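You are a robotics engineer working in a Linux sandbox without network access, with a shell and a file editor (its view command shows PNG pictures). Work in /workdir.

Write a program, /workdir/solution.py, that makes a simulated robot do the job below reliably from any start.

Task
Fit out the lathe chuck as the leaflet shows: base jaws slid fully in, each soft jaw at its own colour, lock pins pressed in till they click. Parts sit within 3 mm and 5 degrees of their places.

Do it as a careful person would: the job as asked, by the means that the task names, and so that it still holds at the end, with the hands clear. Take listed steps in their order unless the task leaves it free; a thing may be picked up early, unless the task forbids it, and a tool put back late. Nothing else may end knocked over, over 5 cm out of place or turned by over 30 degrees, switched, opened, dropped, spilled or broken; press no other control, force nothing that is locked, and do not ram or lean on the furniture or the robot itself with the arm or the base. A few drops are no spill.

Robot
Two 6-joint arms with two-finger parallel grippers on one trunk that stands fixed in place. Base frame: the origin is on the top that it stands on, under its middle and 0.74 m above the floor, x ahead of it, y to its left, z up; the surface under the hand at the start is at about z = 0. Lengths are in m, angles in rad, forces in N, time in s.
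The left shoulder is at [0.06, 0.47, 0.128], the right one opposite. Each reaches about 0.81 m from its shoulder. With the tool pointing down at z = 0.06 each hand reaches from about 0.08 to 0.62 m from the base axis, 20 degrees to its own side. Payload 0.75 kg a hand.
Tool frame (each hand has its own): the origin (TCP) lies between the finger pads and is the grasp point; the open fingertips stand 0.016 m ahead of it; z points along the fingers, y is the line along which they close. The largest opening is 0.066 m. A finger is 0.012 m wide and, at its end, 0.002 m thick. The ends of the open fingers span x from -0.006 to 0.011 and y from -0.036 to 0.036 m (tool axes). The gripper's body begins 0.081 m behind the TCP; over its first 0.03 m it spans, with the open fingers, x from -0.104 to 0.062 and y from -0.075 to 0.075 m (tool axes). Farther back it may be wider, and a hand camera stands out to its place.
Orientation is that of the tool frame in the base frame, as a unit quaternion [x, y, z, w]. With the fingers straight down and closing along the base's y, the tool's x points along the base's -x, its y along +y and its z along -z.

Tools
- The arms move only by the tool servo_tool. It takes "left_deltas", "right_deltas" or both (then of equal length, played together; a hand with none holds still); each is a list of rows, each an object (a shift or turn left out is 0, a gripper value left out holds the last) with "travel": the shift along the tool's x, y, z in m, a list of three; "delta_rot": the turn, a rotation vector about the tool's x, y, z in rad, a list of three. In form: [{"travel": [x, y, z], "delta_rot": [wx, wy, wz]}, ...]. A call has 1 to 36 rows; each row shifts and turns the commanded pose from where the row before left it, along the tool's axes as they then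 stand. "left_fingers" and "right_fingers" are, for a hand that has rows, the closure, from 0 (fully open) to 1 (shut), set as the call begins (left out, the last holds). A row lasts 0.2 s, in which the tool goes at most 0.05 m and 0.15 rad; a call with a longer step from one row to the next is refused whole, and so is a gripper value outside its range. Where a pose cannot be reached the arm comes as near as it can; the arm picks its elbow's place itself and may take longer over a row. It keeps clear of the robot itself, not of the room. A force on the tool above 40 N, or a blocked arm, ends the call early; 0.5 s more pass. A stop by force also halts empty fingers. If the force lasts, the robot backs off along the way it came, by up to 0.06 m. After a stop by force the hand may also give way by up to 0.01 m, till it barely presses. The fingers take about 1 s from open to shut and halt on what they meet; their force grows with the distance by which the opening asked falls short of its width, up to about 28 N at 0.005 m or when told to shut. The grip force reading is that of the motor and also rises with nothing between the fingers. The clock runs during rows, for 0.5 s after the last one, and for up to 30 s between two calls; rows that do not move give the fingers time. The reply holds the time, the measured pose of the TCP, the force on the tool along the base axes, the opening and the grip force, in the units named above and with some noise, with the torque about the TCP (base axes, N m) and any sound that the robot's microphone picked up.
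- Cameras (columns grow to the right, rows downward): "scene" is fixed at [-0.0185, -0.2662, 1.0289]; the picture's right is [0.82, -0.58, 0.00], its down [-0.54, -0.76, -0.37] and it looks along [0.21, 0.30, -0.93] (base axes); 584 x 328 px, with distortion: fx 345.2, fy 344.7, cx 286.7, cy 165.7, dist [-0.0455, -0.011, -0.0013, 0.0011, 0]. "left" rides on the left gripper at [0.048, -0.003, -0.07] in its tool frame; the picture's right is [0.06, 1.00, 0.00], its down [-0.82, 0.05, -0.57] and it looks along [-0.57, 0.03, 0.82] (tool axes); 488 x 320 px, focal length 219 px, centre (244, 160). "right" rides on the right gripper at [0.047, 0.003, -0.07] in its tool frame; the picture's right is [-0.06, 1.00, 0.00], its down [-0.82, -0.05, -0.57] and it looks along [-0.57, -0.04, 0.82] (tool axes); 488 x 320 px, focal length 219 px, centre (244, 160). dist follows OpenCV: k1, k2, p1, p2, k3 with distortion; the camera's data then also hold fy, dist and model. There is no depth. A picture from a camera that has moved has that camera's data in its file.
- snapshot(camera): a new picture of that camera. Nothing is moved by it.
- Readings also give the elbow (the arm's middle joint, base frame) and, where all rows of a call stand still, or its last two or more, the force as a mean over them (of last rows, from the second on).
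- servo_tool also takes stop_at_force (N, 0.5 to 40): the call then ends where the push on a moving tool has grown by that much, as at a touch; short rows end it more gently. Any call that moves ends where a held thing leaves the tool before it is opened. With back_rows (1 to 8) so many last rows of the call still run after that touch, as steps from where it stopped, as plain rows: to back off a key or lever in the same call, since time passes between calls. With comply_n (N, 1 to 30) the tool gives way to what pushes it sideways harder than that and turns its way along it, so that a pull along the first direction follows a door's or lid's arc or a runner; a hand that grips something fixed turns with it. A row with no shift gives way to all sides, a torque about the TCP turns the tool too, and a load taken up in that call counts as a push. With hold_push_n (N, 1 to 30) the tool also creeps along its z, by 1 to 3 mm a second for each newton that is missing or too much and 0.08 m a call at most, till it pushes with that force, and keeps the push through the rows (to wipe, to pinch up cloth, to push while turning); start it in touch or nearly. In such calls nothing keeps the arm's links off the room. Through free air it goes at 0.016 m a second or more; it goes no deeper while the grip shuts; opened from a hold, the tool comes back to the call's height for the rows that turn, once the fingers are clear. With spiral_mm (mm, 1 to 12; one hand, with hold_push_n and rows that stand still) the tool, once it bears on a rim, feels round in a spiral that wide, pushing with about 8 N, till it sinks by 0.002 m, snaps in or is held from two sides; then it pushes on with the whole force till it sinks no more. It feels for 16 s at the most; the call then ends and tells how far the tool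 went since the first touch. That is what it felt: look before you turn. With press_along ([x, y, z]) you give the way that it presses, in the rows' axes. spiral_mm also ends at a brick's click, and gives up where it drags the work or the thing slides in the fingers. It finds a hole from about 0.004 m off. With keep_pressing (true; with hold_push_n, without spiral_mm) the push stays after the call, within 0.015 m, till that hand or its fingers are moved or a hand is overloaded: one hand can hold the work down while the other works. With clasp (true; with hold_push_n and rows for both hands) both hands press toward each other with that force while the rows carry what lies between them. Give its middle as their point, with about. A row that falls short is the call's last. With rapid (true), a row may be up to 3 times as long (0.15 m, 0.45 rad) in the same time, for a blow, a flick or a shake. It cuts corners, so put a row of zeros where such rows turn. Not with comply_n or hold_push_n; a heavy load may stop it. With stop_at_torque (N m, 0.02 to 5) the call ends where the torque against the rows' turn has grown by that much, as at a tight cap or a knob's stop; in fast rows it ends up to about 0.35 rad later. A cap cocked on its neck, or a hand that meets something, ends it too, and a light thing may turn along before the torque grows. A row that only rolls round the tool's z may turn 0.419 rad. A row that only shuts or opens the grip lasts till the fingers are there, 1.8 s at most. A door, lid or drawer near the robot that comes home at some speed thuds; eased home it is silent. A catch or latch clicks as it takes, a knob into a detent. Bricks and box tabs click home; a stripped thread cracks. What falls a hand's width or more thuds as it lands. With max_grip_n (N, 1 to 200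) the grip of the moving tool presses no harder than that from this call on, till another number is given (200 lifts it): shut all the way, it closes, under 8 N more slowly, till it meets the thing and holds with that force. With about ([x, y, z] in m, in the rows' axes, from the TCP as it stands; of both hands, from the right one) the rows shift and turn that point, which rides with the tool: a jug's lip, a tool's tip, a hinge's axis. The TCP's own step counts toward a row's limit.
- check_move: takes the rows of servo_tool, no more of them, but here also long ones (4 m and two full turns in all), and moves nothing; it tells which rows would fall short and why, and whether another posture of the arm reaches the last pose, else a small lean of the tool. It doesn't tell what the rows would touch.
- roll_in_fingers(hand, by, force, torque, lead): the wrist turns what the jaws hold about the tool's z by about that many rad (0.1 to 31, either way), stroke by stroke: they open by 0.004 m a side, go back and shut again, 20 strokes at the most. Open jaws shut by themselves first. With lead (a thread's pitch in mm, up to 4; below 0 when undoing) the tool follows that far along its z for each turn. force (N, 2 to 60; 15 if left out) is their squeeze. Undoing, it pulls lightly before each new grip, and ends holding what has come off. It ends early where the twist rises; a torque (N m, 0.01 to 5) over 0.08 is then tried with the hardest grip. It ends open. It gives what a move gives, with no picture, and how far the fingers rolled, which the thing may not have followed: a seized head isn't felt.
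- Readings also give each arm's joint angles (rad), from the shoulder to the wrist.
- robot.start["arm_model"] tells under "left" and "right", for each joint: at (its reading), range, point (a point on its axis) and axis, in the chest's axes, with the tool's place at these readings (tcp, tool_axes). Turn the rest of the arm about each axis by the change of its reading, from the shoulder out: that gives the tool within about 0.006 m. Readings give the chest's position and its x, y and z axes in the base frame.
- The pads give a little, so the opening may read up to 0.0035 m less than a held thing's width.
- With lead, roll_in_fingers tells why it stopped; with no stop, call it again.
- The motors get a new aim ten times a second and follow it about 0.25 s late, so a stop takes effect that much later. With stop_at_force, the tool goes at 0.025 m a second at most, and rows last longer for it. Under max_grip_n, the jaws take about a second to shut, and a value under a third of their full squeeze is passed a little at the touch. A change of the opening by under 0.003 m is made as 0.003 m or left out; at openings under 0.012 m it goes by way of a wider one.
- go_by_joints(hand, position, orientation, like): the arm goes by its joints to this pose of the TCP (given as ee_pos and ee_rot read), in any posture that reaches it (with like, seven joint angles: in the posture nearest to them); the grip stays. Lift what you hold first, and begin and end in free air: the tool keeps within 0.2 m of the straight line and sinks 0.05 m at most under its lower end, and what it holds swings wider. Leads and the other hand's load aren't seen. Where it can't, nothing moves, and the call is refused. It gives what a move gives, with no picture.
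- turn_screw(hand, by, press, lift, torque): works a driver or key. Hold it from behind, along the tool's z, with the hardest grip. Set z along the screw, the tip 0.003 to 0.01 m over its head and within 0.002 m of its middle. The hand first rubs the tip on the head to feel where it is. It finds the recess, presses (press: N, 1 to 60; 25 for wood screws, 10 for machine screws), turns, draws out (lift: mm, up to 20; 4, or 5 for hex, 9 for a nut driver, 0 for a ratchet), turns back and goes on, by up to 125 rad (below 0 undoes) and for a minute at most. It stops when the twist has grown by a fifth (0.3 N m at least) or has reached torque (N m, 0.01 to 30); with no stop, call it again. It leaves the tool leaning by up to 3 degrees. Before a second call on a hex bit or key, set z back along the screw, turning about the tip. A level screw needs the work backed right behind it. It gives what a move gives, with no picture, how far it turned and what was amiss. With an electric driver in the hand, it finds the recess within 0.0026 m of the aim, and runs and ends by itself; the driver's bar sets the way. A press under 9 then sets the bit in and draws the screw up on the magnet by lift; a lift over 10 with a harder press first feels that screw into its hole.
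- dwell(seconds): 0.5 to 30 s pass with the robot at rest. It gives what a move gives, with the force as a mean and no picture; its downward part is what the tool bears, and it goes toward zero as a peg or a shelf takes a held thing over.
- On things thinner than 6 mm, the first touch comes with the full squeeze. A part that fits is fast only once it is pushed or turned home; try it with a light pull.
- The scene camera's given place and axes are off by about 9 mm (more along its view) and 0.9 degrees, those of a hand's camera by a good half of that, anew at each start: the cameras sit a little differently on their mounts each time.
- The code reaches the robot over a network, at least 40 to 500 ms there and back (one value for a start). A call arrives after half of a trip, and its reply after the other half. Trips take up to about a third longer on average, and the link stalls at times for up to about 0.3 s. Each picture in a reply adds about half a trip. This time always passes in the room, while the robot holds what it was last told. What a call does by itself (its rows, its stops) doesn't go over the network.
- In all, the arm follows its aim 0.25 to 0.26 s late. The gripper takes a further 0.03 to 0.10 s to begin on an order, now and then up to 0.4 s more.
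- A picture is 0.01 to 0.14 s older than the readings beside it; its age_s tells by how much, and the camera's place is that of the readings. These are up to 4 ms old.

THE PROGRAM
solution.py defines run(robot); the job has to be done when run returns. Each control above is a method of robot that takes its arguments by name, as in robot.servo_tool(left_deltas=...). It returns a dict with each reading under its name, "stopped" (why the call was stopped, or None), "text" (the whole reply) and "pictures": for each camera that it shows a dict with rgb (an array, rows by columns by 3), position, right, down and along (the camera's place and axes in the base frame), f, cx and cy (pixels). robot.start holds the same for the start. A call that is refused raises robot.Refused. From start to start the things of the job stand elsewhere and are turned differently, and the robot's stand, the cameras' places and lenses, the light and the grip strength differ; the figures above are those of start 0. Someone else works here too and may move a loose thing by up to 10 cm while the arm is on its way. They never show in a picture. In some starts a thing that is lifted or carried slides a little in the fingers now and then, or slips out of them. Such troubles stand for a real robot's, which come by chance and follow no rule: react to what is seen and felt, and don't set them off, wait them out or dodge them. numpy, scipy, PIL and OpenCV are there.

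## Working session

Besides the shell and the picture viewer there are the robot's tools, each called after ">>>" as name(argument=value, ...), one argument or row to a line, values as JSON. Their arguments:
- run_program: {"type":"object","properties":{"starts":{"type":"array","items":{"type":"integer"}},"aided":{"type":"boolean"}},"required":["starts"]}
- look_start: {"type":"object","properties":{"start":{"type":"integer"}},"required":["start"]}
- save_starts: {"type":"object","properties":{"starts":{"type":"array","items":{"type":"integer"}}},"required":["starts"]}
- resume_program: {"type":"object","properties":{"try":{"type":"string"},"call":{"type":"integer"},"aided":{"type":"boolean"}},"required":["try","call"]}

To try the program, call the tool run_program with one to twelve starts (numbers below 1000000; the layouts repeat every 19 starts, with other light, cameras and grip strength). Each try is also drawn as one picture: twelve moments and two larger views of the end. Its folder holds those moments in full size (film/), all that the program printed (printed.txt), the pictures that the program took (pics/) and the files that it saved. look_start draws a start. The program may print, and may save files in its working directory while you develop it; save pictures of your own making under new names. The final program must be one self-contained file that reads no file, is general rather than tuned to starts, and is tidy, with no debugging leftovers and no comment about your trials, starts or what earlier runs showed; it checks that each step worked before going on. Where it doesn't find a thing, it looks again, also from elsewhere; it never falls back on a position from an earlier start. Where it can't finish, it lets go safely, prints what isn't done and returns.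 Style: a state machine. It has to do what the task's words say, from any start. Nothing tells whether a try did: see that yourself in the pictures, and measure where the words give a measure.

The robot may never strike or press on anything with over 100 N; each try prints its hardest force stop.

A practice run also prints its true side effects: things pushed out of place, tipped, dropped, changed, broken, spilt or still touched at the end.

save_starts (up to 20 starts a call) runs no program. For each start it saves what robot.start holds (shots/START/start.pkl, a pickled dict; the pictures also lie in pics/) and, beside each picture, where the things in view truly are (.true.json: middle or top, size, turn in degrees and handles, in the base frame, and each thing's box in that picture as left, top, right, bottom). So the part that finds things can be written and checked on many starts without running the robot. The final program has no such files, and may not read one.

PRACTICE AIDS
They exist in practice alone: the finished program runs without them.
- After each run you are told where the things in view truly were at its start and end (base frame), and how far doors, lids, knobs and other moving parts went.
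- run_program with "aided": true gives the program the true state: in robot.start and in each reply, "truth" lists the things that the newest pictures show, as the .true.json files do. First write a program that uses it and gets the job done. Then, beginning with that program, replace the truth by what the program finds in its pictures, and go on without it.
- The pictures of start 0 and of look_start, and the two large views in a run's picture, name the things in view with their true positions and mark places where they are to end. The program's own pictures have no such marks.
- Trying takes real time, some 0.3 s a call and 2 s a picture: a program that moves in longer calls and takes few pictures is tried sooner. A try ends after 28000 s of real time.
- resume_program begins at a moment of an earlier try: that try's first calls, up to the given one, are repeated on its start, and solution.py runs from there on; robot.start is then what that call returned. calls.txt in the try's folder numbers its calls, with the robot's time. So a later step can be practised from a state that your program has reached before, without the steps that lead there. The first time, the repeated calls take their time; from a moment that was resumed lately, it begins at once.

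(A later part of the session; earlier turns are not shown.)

>>> run_program(
  starts=[59,60,61,62,63,64,65,66,67,68,69,70],
)

```text
start 59: the program ran to its end; ended at 834 s after 394 calls; force stops 0; side effects: none; picture: runs/024_start59/film.png
truly, at the start (base frame, m): brass work stop middle [0.264, 0.446, 0.022], turned -5.0 degrees; base jaw middle [0.134, 0.228, 0.02], turned -52.0 degrees; red soft jaw middle [0.296, -0.091, 0.012], turned 47.0 degrees; base jaw middle [0.299, 0.27, 0.02], turned -4.0 degrees; blue soft jaw middle [0.429, -0.202, 0.012], turned -165.0 degrees; base jaw middle [0.366, 0.202, 0.02], turned 20.0 degrees; green soft jaw middle [0.137, -0.035, 0.012], turned -33.0 degrees; lock pin middle [0.214, -0.255, 0.007], turned -55.0 degrees; lock pin middle [0.283, -0.215, 0.007], turned -135.0 degrees; lock pin middle [0.411, -0.28, 0.007], turned 136.0 degrees; black pin stand middle [0.305, -0.255, 0.02], turned -90.0 degrees; leaflet middle [0.6, 0.155, 0.133], turned -95.0 degrees
truly, at the end (base frame, m): brass work stop middle [0.295, 0.05, 0.076], turned 46.0 degrees; base jaw middle [0.322, 0.097, 0.074], turned 60.0 degrees; red soft jaw middle [0.243, 0.05, 0.092], turned -180.0 degrees; blue soft jaw middle [0.321, 0.005, 0.092], turned -60.0 degrees; base jaw middle [0.322, 0.003, 0.074], turned -60.0 degrees; green soft jaw middle [0.32, 0.095, 0.092], turned 60.0 degrees; lock pin middle [0.321, 0.095, 0.097], turned -153.0 degrees; lock pin middle [0.321, 0.005, 0.097], turned -152.0 degrees; lock pin middle [0.243, 0.05, 0.097], turned -49.0 degrees; black pin stand middle [0.305, -0.255, 0.02], turned -90.0 degrees; safety goggles middle [0.67, -0.45, 0.037], turned -102.0 degrees
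The chuck is fitted out.

start 60: the program ran to its end; ended at 1313 s after 536 calls; force stops 0; side effects: none; picture: runs/024_start60/film.png
truly, at the start (base frame, m): brass work stop middle [0.221, 0.381, 0.022], turned -52.0 degrees; base jaw middle [0.074, 0.115, 0.02], turned -157.0 degrees; red soft jaw middle [0.267, -0.209, 0.012], turned -77.0 degrees; base jaw middle [0.095, 0.237, 0.02], turned 84.0 degrees; blue soft jaw middle [0.36, -0.133, 0.012], turned -62.0 degrees; base jaw middle [0.385, 0.276, 0.02], turned 157.0 degrees; green soft jaw middle [0.114, -0.117, 0.012], turned 141.0 degrees; lock pin middle [0.156, -0.26, 0.007], turned 112.0 degrees; lock pin middle [0.207, -0.241, 0.007], turned 41.0 degrees; lock pin middle [0.275, -0.27, 0.007], turned -131.0 degrees; black pin stand middle [0.255, -0.305, 0.02], turned -90.0 degrees; leaflet middle [0.531, -0.062, 0.133], turned -99.0 degrees
truly, at the end (base frame, m): brass work stop middle [0.245, 0.0, 0.076], turned 43.0 degrees; base jaw middle [0.272, -0.047, 0.074], turned -60.0 degrees; red soft jaw middle [0.193, 0.0, 0.092], turned 180.0 degrees; base jaw middle [0.272, 0.047, 0.074], turned 60.0 degrees; blue soft jaw middle [0.271, -0.045, 0.092], turned -60.0 degrees; base jaw middle [0.191, 0.0, 0.074], turned -180.0 degrees; green soft jaw middle [0.27, 0.045, 0.092], turned 60.0 degrees; lock pin middle [0.193, 0.0, 0.097], turned -162.0 degrees; lock pin middle [0.271, 0.045, 0.097], turned -175.0 degrees; lock pin middle [0.271, -0.046, 0.097], turned -168.0 degrees; black pin stand middle [0.255, -0.304, 0.02], turned -90.0 degrees; safety goggles middle [0.62, -0.5, 0.037], turned -102.0 degrees; oil can middle [0.62, 0.501, 0.093], turned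 -70.0 degrees
Setback: the work stop is blocked.
Setback: the base jaw is not where it was.
Setback: the right arm was stopped: stopped in row 5 (right hand): the held thing left the tool; the commanded pose is now the measured one.
Setback: the right arm was stopped: stopped in row 18 (right hand): the held thing left the tool; the commanded pose is now the measured one.
Setback: the blue soft jaw is not where it was.
Setback: the right arm was stopped: stopped in row 26 (right hand): the held thing left the tool; the commanded pose is now the measured one.
The chuck is fitted out.

start 61: the program ran to its end; ended at 763 s after 361 calls; force stops 0; side effects: none; picture: runs/024_start61/film.png
truly, at the start (base frame, m): brass work stop middle [0.321, 0.255, 0.022], turned 13.0 degrees; base jaw middle [0.032, 0.235, 0.02], turned 100.0 degrees; red soft jaw middle [0.282, -0.104, 0.012], turned 83.0 degrees; base jaw middle [0.133, 0.208, 0.02], turned -131.0 degrees; blue soft jaw middle [0.323, -0.185, 0.012], turned -36.0 degrees; base jaw middle [0.232, 0.274, 0.02], turned -49.0 degrees; green soft jaw middle [0.027, -0.128, 0.012], turned 139.0 degrees; lock pin middle [0.146, -0.312, 0.007], turned -69.0 degrees; lock pin middle [0.225, -0.339, 0.007], turned -114.0 degrees; lock pin middle [0.317, -0.296, 0.007], turned -57.0 degrees; leaflet middle [0.524, -0.023, 0.133], turned -75.0 degrees; black pin stand middle [0.205, -0.255, 0.02], turned -90.0 degrees; safety goggles middle [0.57, -0.45, 0.037], turned -102.0 degrees
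truly, at the end (base frame, m): brass work stop middle [0.195, 0.05, 0.076], turned -59.0 degrees; base jaw middle [0.141, 0.05, 0.074], turned -180.0 degrees; red soft jaw middle [0.143, 0.05, 0.092], turned 180.0 degrees; base jaw middle [0.222, 0.003, 0.074], turned -60.0 degrees; blue soft jaw middle [0.221, 0.005, 0.092], turned -60.0 degrees; base jaw middle [0.222, 0.098, 0.074], turned 60.0 degrees; green soft jaw middle [0.221, 0.096, 0.092], turned 60.0 degrees; lock pin middle [0.221, 0.005, 0.097], turned -21.0 degrees; lock pin middle [0.143, 0.05, 0.097], turned -32.0 degrees; lock pin middle [0.221, 0.096, 0.097], turned -138.0 degrees; black pin stand middle [0.205, -0.255, 0.02], turned -90.0 degrees; safety goggles middle [0.57, -0.45, 0.037], turned -102.0 degrees
The chuck is fitted out.

start 62: the program ran to its end; ended at 973 s after 400 calls; force stops 0; side effects: none; picture: runs/024_start62/film.png
truly, at the start (base frame, m): brass work stop middle [0.317, 0.255, 0.022], turned -29.0 degrees; base jaw middle [0.193, 0.178, 0.02], turned 146.0 degrees; red soft jaw middle [0.268, -0.204, 0.012], turned -53.0 degrees; base jaw middle [0.343, 0.113, 0.02], turned -43.0 degrees; blue soft jaw middle [0.428, -0.294, 0.012], turned 78.0 degrees; base jaw middle [0.397, 0.248, 0.02], turned 145.0 degrees; green soft jaw middle [0.063, -0.171, 0.012], turned -99.0 degrees; lock pin middle [0.176, -0.305, 0.007], turned 112.0 degrees; lock pin middle [0.238, -0.388, 0.032], turned -78.0 degrees; lock pin middle [0.311, -0.354, 0.007], turned -126.0 degrees; black pin stand middle [0.238, -0.388, 0.02], turned -78.0 degrees
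truly, at the end (base frame, m): brass work stop middle [0.295, -0.05, 0.076], turned 156.0 degrees; base jaw middle [0.322, -0.097, 0.074], turned -60.0 degrees; red soft jaw middle [0.243, -0.05, 0.092], turned -180.0 degrees; base jaw middle [0.241, -0.05, 0.074], turned -180.0 degrees; blue soft jaw middle [0.321, -0.095, 0.092], turned -60.0 degrees; base jaw middle [0.322, -0.003, 0.074], turned 60.0 degrees; green soft jaw middle [0.32, -0.005, 0.092], turned 60.0 degrees; lock pin middle [0.321, -0.095, 0.097], turned -67.0 degrees; lock pin middle [0.321, -0.005, 0.097], turned -180.0 degrees; lock pin middle [0.243, -0.05, 0.097], turned 170.0 degrees; black pin stand middle [0.238, -0.388, 0.02], turned -78.0 degrees; safety goggles middle [0.67, -0.55, 0.037], turned -102.0 degrees
Setback: the lock pin at green is blocked.
The chuck is fitted out.

start 63: the program ran to its end; ended at 1012 s after 454 calls; force stops 0; side effects: none; picture: runs/024_start63/film.png
truly, at the start (base frame, m): brass work stop middle [0.376, 0.285, 0.022], turned 144.0 degrees; base jaw middle [0.148, 0.133, 0.02], turned -106.0 degrees; red soft jaw middle [0.35, -0.087, 0.012], turned -98.0 degrees; base jaw middle [0.298, 0.235, 0.02], turned -134.0 degrees; blue soft jaw middle [0.382, -0.222, 0.012], turned -3.0 degrees; base jaw middle [0.406, 0.162, 0.02], turned 72.0 degrees; green soft jaw middle [0.192, -0.049, 0.012], turned 146.0 degrees; lock pin middle [0.217, -0.304, 0.007], turned 149.0 degrees; lock pin middle [0.202, -0.236, 0.032], turned -92.0 degrees; lock pin middle [0.409, -0.27, 0.007], turned 67.0 degrees; black pin stand middle [0.202, -0.236, 0.02], turned -92.0 degrees; leaflet middle [0.599, 0.004, 0.133], turned -87.0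 degrees
truly, at the end (base frame, m): brass work stop middle [0.295, 0.05, 0.076], turned 107.0 degrees; base jaw middle [0.322, 0.097, 0.074], turned 60.0 degrees; red soft jaw middle [0.243, 0.05, 0.092], turned 180.0 degrees; base jaw middle [0.322, 0.003, 0.074], turned -60.0 degrees; blue soft jaw middle [0.321, 0.005, 0.092], turned -60.0 degrees; base jaw middle [0.241, 0.05, 0.074], turned -180.0 degrees; green soft jaw middle [0.321, 0.095, 0.092], turned 60.0 degrees; lock pin middle [0.321, 0.005, 0.097], turned -59.0 degrees; lock pin middle [0.321, 0.095, 0.097], turned 162.0 degrees; lock pin middle [0.243, 0.05, 0.097], turned 115.0 degrees; black pin stand middle [0.201, -0.236, 0.02], turned -91.0 degrees; safety goggles middle [0.67, -0.45, 0.037], turned -102.0 degrees
Setback: the base jaw at blue is blocked.
Setback: the base jaw at green is blocked.
Setback: the base jaw at green is blocked.
Setback: the right arm was stopped: stopped in row 13 (right hand): the held thing left the tool; the commanded pose is now the measured one.
Setback: the right arm was stopped: stopped in row 10 (right hand): the held thing left the tool; the commanded pose is now the measured one.
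The chuck is fitted out.

start 64: the program ran to its end; ended at 1104 s after 432 calls; force stops 0; side effects: none; picture: runs/024_start64/film.png
truly, at the start (base frame, m): brass work stop middle [0.103, 0.32, 0.022], turned 37.0 degrees; base jaw middle [0.058, 0.134, 0.02], turned 37.0 degrees; red soft jaw middle [0.196, -0.19, 0.012], turned 15.0 degrees; base jaw middle [0.193, 0.264, 0.02], turned 141.0 degrees; blue soft jaw middle [0.319, -0.096, 0.012], turned 96.0 degrees; base jaw middle [0.288, 0.268, 0.02], turned 31.0 degrees; green soft jaw middle [0.169, -0.09, 0.012], turned 173.0 degrees; lock pin middle [0.17, -0.311, 0.007], turned 25.0 degrees; lock pin middle [0.206, -0.347, 0.007], turned 111.0 degrees; lock pin middle [0.33, -0.254, 0.007], turned -92.0 degrees; leaflet middle [0.543, 0.059, 0.133], turned -107.0 degrees; black pin stand middle [0.205, -0.255, 0.02], turned -90.0 degrees; safety goggles middle [0.57, -0.45, 0.037], turned -102.0 degrees
truly, at the end (base frame, m): brass work stop middle [0.195, 0.05, 0.076], turned 146.0 degrees; base jaw middle [0.222, 0.003, 0.074], turned -60.0 degrees; red soft jaw middle [0.143, 0.05, 0.092], turned 180.0 degrees; blue soft jaw middle [0.221, 0.005, 0.092], turned -60.0 degrees; base jaw middle [0.141, 0.05, 0.074], turned -180.0 degrees; green soft jaw middle [0.221, 0.095, 0.092], turned 60.0 degrees; lock pin middle [0.143, 0.05, 0.097], turned -79.0 degrees; lock pin middle [0.221, 0.005, 0.097], turned -153.0 degrees; lock pin middle [0.221, 0.095, 0.097], turned -138.0 degrees; black pin stand middle [0.205, -0.255, 0.02], turned -90.0 degrees; safety goggles middle [0.57, -0.45, 0.037], turned -102.0 degrees; oil can middle [0.57, 0.55, 0.093], turned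 -70.0 degrees
Setback: the base jaw at blue is blocked.
The chuck is fitted out.

start 65: the program ran to its end; ended at 1148 s after 531 calls; force stops 0; side effects: none; picture: runs/024_start65/film.png
truly, at the start (base frame, m): brass work stop middle [0.204, 0.293, 0.022], turned -64.0 degrees; base jaw middle [0.083, 0.102, 0.02], turned -100.0 degrees; red soft jaw middle [0.209, -0.224, 0.012], turned -156.0 degrees; base jaw middle [0.296, 0.211, 0.02], turned 100.0 degrees; blue soft jaw middle [0.411, -0.191, 0.012], turned -169.0 degrees; base jaw middle [0.397, 0.112, 0.02], turned 124.0 degrees; green soft jaw middle [0.336, -0.18, 0.012], turned -92.0 degrees; lock pin middle [0.226, -0.356, 0.007], turned 112.0 degrees; lock pin middle [0.272, -0.338, 0.007], turned -135.0 degrees; lock pin middle [0.413, -0.337, 0.007], turned 66.0 degrees; black pin stand middle [0.305, -0.305, 0.02], turned -90.0 degrees; oil can middle [0.67, 0.5, 0.093], turned -70.0 degrees; safety goggles middle [0.67, -0.5, 0.037], turned -102.0 degrees
truly, at the end (base frame, m): brass work stop middle [0.295, 0.0, 0.076], turned 149.0 degrees; base jaw middle [0.322, -0.047, 0.074], turned -60.0 degrees; red soft jaw middle [0.243, 0.0, 0.092], turned -180.0 degrees; base jaw middle [0.241, 0.0, 0.074], turned -180.0 degrees; blue soft jaw middle [0.32, -0.045, 0.092], turned -60.0 degrees; green soft jaw middle [0.321, 0.045, 0.092], turned 60.0 degrees; lock pin middle [0.321, 0.046, 0.097], turned -75.0 degrees; lock pin middle [0.243, 0.0, 0.097], turned -156.0 degrees; lock pin middle [0.321, -0.045, 0.097], turned 94.0 degrees; black pin stand middle [0.305, -0.305, 0.02], turned -90.0 degrees; safety goggles middle [0.67, -0.5, 0.037], turned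 -102.0 degrees
Setback: the left arm was stopped: stopped in row 6 (left hand): the held thing left the tool; the commanded pose is now the measured one.
Setback: the base jaw at blue is blocked.
Setback: the right arm was stopped: stopped in row 7 (right hand): the held thing left the tool; the commanded pose is now the measured one.
Setback: the right arm was stopped: stopped in row 7 (right hand): the held thing left the tool; the commanded pose is now the measured one.
Setback: the right arm was stopped: stopped in row 18 (right hand): the held thing left the tool; the commanded pose is now the measured one.
The chuck is fitted out.

start 66: the program ran to its end; ended at 903 s after 358 calls; force stops 0; side effects: none; picture: runs/024_start66/film.png
truly, at the start (base frame, m): brass work stop middle [0.203, 0.341, 0.022], turned -113.0 degrees; base jaw middle [0.086, 0.076, 0.02], turned -72.0 degrees; red soft jaw middle [0.14, -0.133, 0.012], turned 98.0 degrees; base jaw middle [0.281, 0.144, 0.02], turned 73.0 degrees; blue soft jaw middle [0.248, -0.166, 0.012], turned 169.0 degrees; base jaw middle [0.351, 0.172, 0.02], turned 107.0 degrees; green soft jaw middle [0.022, -0.206, 0.012], turned 169.0 degrees; lock pin middle [0.104, -0.341, 0.007], turned 149.0 degrees; lock pin middle [0.326, -0.255, 0.007], turned -19.0 degrees; black pin stand middle [0.174, -0.317, 0.02], turned -96.0 degrees; oil can middle [0.62, 0.501, 0.093], turned -70.0 degrees
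truly, at the end (base frame, m): brass work stop middle [0.245, 0.0, 0.076], turned 12.0 degrees; red soft jaw middle [0.193, 0.001, 0.092], turned -180.0 degrees; base jaw middle [0.191, 0.0, 0.074], turned -180.0 degrees; blue soft jaw middle [0.272, -0.045, 0.092], turned -60.0 degrees; base jaw middle [0.272, -0.047, 0.074], turned -60.0 degrees; green soft jaw middle [0.271, 0.045, 0.092], turned 60.0 degrees; lock pin middle [0.271, -0.045, 0.097], turned 165.0 degrees; lock pin middle [0.271, 0.046, 0.097], turned 136.0 degrees; lock pin middle [0.193, 0.001, 0.097], turned -50.0 degrees; black pin stand middle [0.174, -0.317, 0.02], turned -96.0 degrees; safety goggles middle [0.62, -0.5, 0.037], turned -102.0 degrees; oil can middle [0.62, 0.501, 0.093], turned -70.0 degrees
Setback: the lock pin at red is blocked.
The chuck is fitted out.

start 67: the program ran to its end; ended at 1144 s after 515 calls; force stops 0; side effects: none; picture: runs/024_start67/film.png
truly, at the start (base frame, m): brass work stop middle [0.115, 0.247, 0.022], turned 168.0 degrees; base jaw middle [0.193, 0.159, 0.02], turned -49.0 degrees; red soft jaw middle [0.34, -0.104, 0.012], turned 83.0 degrees; base jaw middle [0.308, 0.219, 0.02], turned 15.0 degrees; blue soft jaw middle [0.428, -0.039, 0.012], turned 85.0 degrees; base jaw middle [0.319, 0.323, 0.02], turned -85.0 degrees; green soft jaw middle [0.083, -0.071, 0.012], turned 15.0 degrees; lock pin middle [0.158, -0.239, 0.007], turned 32.0 degrees; lock pin middle [0.319, -0.203, 0.007], turned -56.0 degrees; lock pin middle [0.444, -0.246, 0.007], turned -117.0 degrees; black pin stand middle [0.227, -0.264, 0.02], turned -89.0 degrees; leaflet middle [0.62, 0.048, 0.133], turned -88.0 degrees
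truly, at the end (base frame, m): brass work stop middle [0.295, 0.05, 0.076], turned -39.0 degrees; base jaw middle [0.322, 0.097, 0.074], turned 60.0 degrees; red soft jaw middle [0.243, 0.05, 0.092], turned 180.0 degrees; base jaw middle [0.322, 0.003, 0.074], turned -60.0 degrees; blue soft jaw middle [0.321, 0.005, 0.092], turned -60.0 degrees; base jaw middle [0.241, 0.05, 0.074], turned 180.0 degrees; green soft jaw middle [0.32, 0.095, 0.092], turned 60.0 degrees; lock pin middle [0.321, 0.095, 0.097], turned -166.0 degrees; lock pin middle [0.321, 0.005, 0.097], turned -48.0 degrees; lock pin middle [0.243, 0.05, 0.097], turned -150.0 degrees; black pin stand middle [0.227, -0.265, 0.02], turned -89.0 degrees; safety goggles middle [0.67, -0.45, 0.037], turned -102.0 degrees
Setback: the left arm was stopped: stopped in row 11 (left hand): the held thing left the tool; the commanded pose is now the measured one.
The chuck is fitted out.

start 68: the program ran to its end; ended at 867 s after 393 calls; force stops 0; side effects: none; picture: runs/024_start68/film.png
truly, at the start (base frame, m): brass work stop middle [0.285, 0.316, 0.022], turned -14.0 degrees; base jaw middle [0.076, 0.281, 0.02], turned 138.0 degrees; red soft jaw middle [0.26, -0.228, 0.012], turned -124.0 degrees; base jaw middle [0.201, 0.238, 0.02], turned -89.0 degrees; blue soft jaw middle [0.373, -0.125, 0.012], turned -156.0 degrees; base jaw middle [0.444, 0.099, 0.02], turned 39.0 degrees; green soft jaw middle [0.131, -0.107, 0.012], turned -11.0 degrees; lock pin middle [0.206, -0.259, 0.007], turned 7.0 degrees; lock pin middle [0.299, -0.342, 0.007], turned -123.0 degrees; lock pin middle [0.428, -0.216, 0.007], turned -92.0 degrees; black pin stand middle [0.26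, -0.3, 0.02], turned -96.0 degrees; leaflet middle [0.606, -0.069, 0.133], turned -85.0 degrees; safety goggles middle [0.67, -0.45, 0.037], turned -102.0 degrees
truly, at the end (base frame, m): brass work stop middle [0.295, 0.05, 0.076], turned -17.0 degrees; base jaw middle [0.322, 0.097, 0.074], turned 60.0 degrees; red soft jaw middle [0.243, 0.05, 0.092], turned -180.0 degrees; base jaw middle [0.241, 0.05, 0.074], turned -180.0 degrees; blue soft jaw middle [0.321, 0.005, 0.092], turned -60.0 degrees; base jaw middle [0.322, 0.003, 0.074], turned -60.0 degrees; green soft jaw middle [0.321, 0.096, 0.092], turned 60.0 degrees; lock pin middle [0.321, 0.005, 0.097], turned -40.0 degrees; lock pin middle [0.243, 0.05, 0.097], turned -153.0 degrees; lock pin middle [0.321, 0.096, 0.097], turned -138.0 degrees; black pin stand middle [0.259, -0.3, 0.02], turned -96.0 degrees; safety goggles middle [0.67, -0.45, 0.037], turned -102.0 degrees
The chuck is fitted out.

start 69: the program ran to its end; ended at 877 s after 391 calls; force stops 0; side effects: none; picture: runs/024_start69/film.png
truly, at the start (base frame, m): brass work stop middle [0.449, 0.348, 0.022], turned -67.0 degrees; base jaw middle [0.115, 0.147, 0.02], turned -48.0 degrees; red soft jaw middle [0.292, -0.176, 0.012], turned -40.0 degrees; base jaw middle [0.24, 0.197, 0.02], turned -64.0 degrees; blue soft jaw middle [0.437, -0.178, 0.012], turned -53.0 degrees; base jaw middle [0.432, 0.115, 0.02], turned -38.0 degrees; green soft jaw middle [0.098, -0.139, 0.012], turned 170.0 degrees; lock pin middle [0.201, -0.286, 0.007], turned -130.0 degrees; lock pin middle [0.341, -0.31, 0.007], turned -76.0 degrees; lock pin middle [0.4, -0.283, 0.007], turned 134.0 degrees; black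 pin stand middle [0.305, -0.255, 0.02], turned -90.0 degrees; leaflet middle [0.605, 0.021, 0.133], turned -84.0 degrees; safety goggles middle [0.67, -0.45, 0.037], turned -102.0 degrees
truly, at the end (base frame, m): brass work stop middle [0.295, 0.05, 0.076], turned 109.0 degrees; base jaw middle [0.322, 0.098, 0.074], turned 60.0 degrees; red soft jaw middle [0.243, 0.05, 0.092], turned -180.0 degrees; base jaw middle [0.241, 0.05, 0.074], turned -180.0 degrees; blue soft jaw middle [0.321, 0.005, 0.092], turned -60.0 degrees; base jaw middle [0.322, 0.003, 0.074], turned -60.0 degrees; green soft jaw middle [0.321, 0.096, 0.092], turned 60.0 degrees; lock pin middle [0.321, 0.005, 0.097], turned -147.0 degrees; lock pin middle [0.321, 0.096, 0.097], turned -85.0 degrees; lock pin middle [0.243, 0.05, 0.097], turned -155.0 degrees; black pin stand middle [0.307, -0.252, 0.02], turned -91.0 degrees; safety goggles middle [0.67, -0.45, 0.037], turned -102.0 degrees
Setback: the base jaw is not where it was.
The chuck is fitted out.

start 70: the program ran to its end; ended at 837 s after 368 calls; force stops 0; side effects: none; picture: runs/024_start70/film.png
truly, at the start (base frame, m): brass work stop middle [0.342, 0.354, 0.022], turned 26.0 degrees; base jaw middle [0.033, 0.266, 0.02], turned 47.0 degrees; red soft jaw middle [0.064, 0.083, 0.012], turned -93.0 degrees; base jaw middle [0.155, 0.335, 0.02], turned -62.0 degrees; blue soft jaw middle [0.331, 0.048, 0.012], turned 21.0 degrees; base jaw middle [0.322, 0.243, 0.02], turned 114.0 degrees; green soft jaw middle [0.065, -0.074, 0.012], turned 166.0 degrees; lock pin middle [0.143, -0.193, 0.007], turned 91.0 degrees; lock pin middle [0.253, -0.112, 0.007], turned -133.0 degrees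; lock pin middle [0.331, -0.105, 0.007], turned 28.0 degrees; black pin stand middle [0.221, -0.202, 0.02], turned -94.0 degrees; leaflet middle [0.535, 0.133, 0.133], turned -97.0 degrees
truly, at the end (base frame, m): brass work stop middle [0.195, 0.15, 0.076], turned 96.0 degrees; red soft jaw middle [0.143, 0.15, 0.092], turned 180.0 degrees; base jaw middle [0.141, 0.15, 0.074], turned -180.0 degrees; blue soft jaw middle [0.221, 0.104, 0.092], turned -60.0 degrees; base jaw middle [0.223, 0.103, 0.074], turned -60.0 degrees; green soft jaw middle [0.222, 0.195, 0.092], turned 60.0 degrees; lock pin middle [0.221, 0.105, 0.097], turned -45.0 degrees; lock pin middle [0.221, 0.195, 0.097], turned -93.0 degrees; lock pin middle [0.143, 0.15, 0.097], turned -71.0 degrees; safety goggles middle [0.57, -0.35, 0.037], turned -102.0 degrees; black pin stand middle [0.222, -0.2, 0.02], turned -96.0 degrees; oil can middle [0.57, 0.65, 0.093], turned -70.0 degrees
Setback: the lock pin at blue is blocked.
The chuck is fitted out.
```

```bash
cd /workdir && ls runs/024_start60 && head -5 runs/024_start60/calls.txt && for s in 59 60 61 62 63 64 65 66 67 68 69 70; do echo -n "$s: "; grep -c -i -E "snap |snap$|snap\b|click" runs/024_start$s/calls.txt | tr '\n' ' '; grep -c -i thud runs/024_start$s/calls.txt; done; ls runs/024_start60/film | head -20
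```

```text
calls.txt
film
film.png
pics
printed.txt
solution.py
1 4.5 s servo_tool
2 4.6 s snapshot
3 8.7 s servo_tool
4 13.5 s servo_tool
5 13.7 s snapshot
59: 0 0
60: 0 0
61: 0 0
62: 0 0
63: 0 0
64: 0 0
65: 0 0
66: 0 0
67: 0 0
68: 0 0
69: 0 0
70: 0 0
00_0s.png
01_54s.png
02_102s.png
03_151s.png
04_228s.png
05_323s.png
06_400s.png
07_557s.png
08_769s.png
09_963s.png
10_1151s.png
11_1313s.png
```

View /workdir/runs/024_start60/film.png

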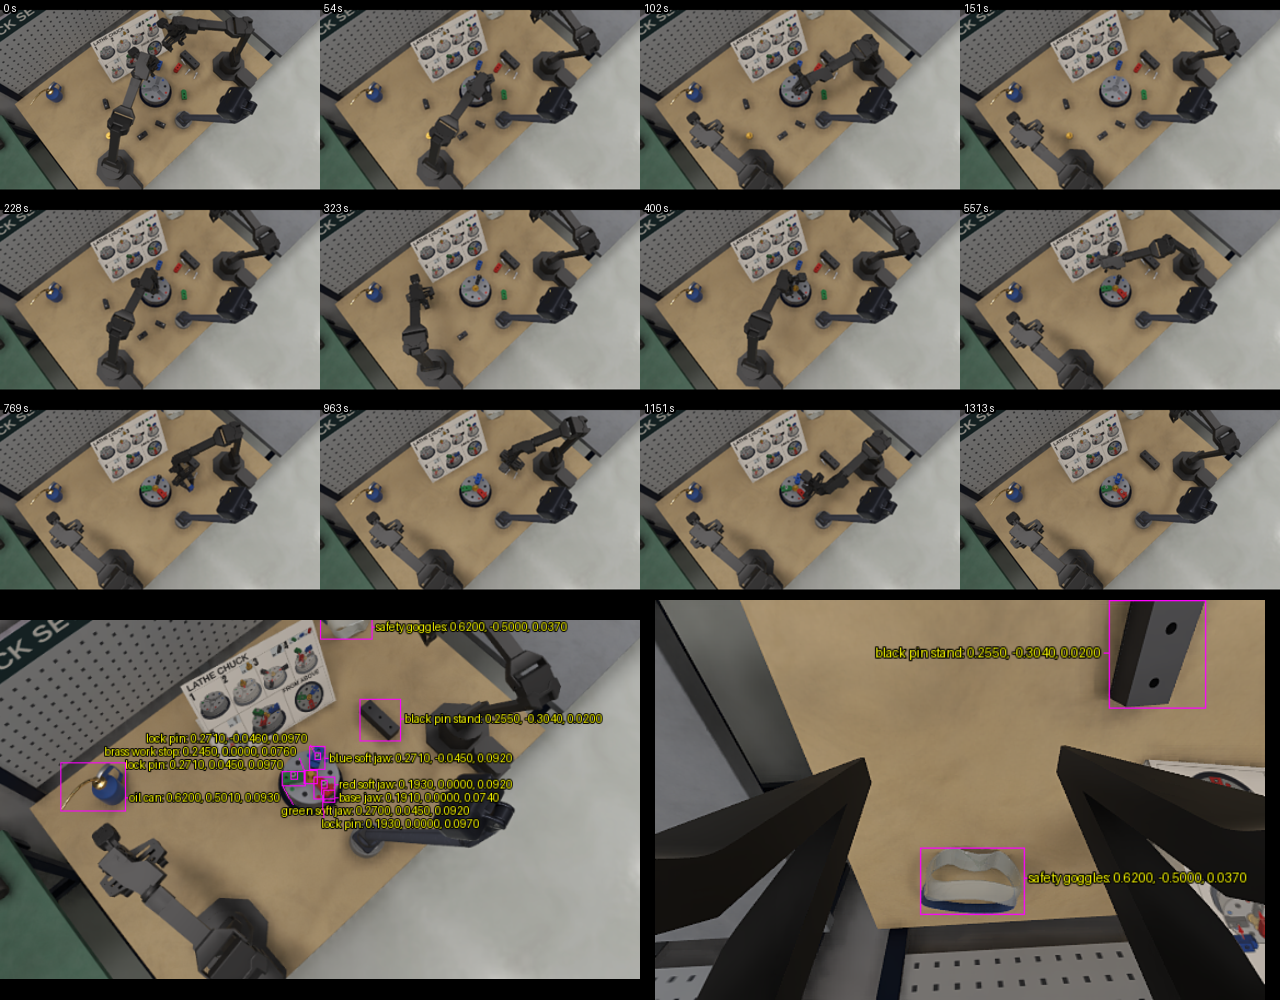

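```bash
cd /workdir && python3 - <<'E'
import glob,os
from PIL import Image,ImageDraw
ims=[]
for s in range(59,71):
    fs=sorted(glob.glob(f'runs/024_start{s}/pics/*.png'),key=lambda f:int(os.path.basename(f).split('_')[0]))
    im=Image.open(fs[-1]).convert('RGB').crop((104,0,384,210)).resize((420,315),Image.LANCZOS)
    ImageDraw.Draw(im).text((4,4),f'{s} {os.path.basename(fs[-1])}',fill=(255,255,0)); ims.append(im)
W=Image.new('RGB',(420*4,315*3))
for i,im in enumerate(ims): W.paste(im,(420*(i%4),315*(i//4)))
W.save('view/end024.png')
E
grep -c "not clicked" runs/024_start*/printed.txt; grep -c "left the tool" runs/024_start*/printed.txt; grep -c "is blocked" runs/024_start*/printed.txt; cmp solution.py runs/024_start59/solution.py && echo same
```

```text
runs/024_start59/printed.txt:0
runs/024_start60/printed.txt:0
runs/024_start61/printed.txt:0
runs/024_start62/printed.txt:0
runs/024_start63/printed.txt:0
runs/024_start64/printed.txt:0
runs/024_start65/printed.txt:0
runs/024_start66/printed.txt:0
runs/024_start67/printed.txt:0
runs/024_start68/printed.txt:0
runs/024_start69/printed.txt:0
runs/024_start70/printed.txt:0
runs/024_start59/printed.txt:0
runs/024_start60/printed.txt:3
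runs/024_start61/printed.txt:0
runs/024_start62/printed.txt:0
runs/024_start63/printed.txt:2
runs/024_start64/printed.txt:0
runs/024_start65/printed.txt:4
runs/024_start66/printed.txt:0
runs/024_start67/printed.txt:1
runs/024_start68/printed.txt:0
runs/024_start69/printed.txt:0
runs/024_start70/printed.txt:0
runs/024_start59/printed.txt:0
runs/024_start60/printed.txt:1
runs/024_start61/printed.txt:0
runs/024_start62/printed.txt:1
runs/024_start63/printed.txt:3
runs/024_start64/printed.txt:1
runs/024_start65/printed.txt:1
runs/024_start66/printed.txt:1
runs/024_start67/printed.txt:0
runs/024_start68/printed.txt:0
runs/024_start69/printed.txt:0
runs/024_start70/printed.txt:1
same
```

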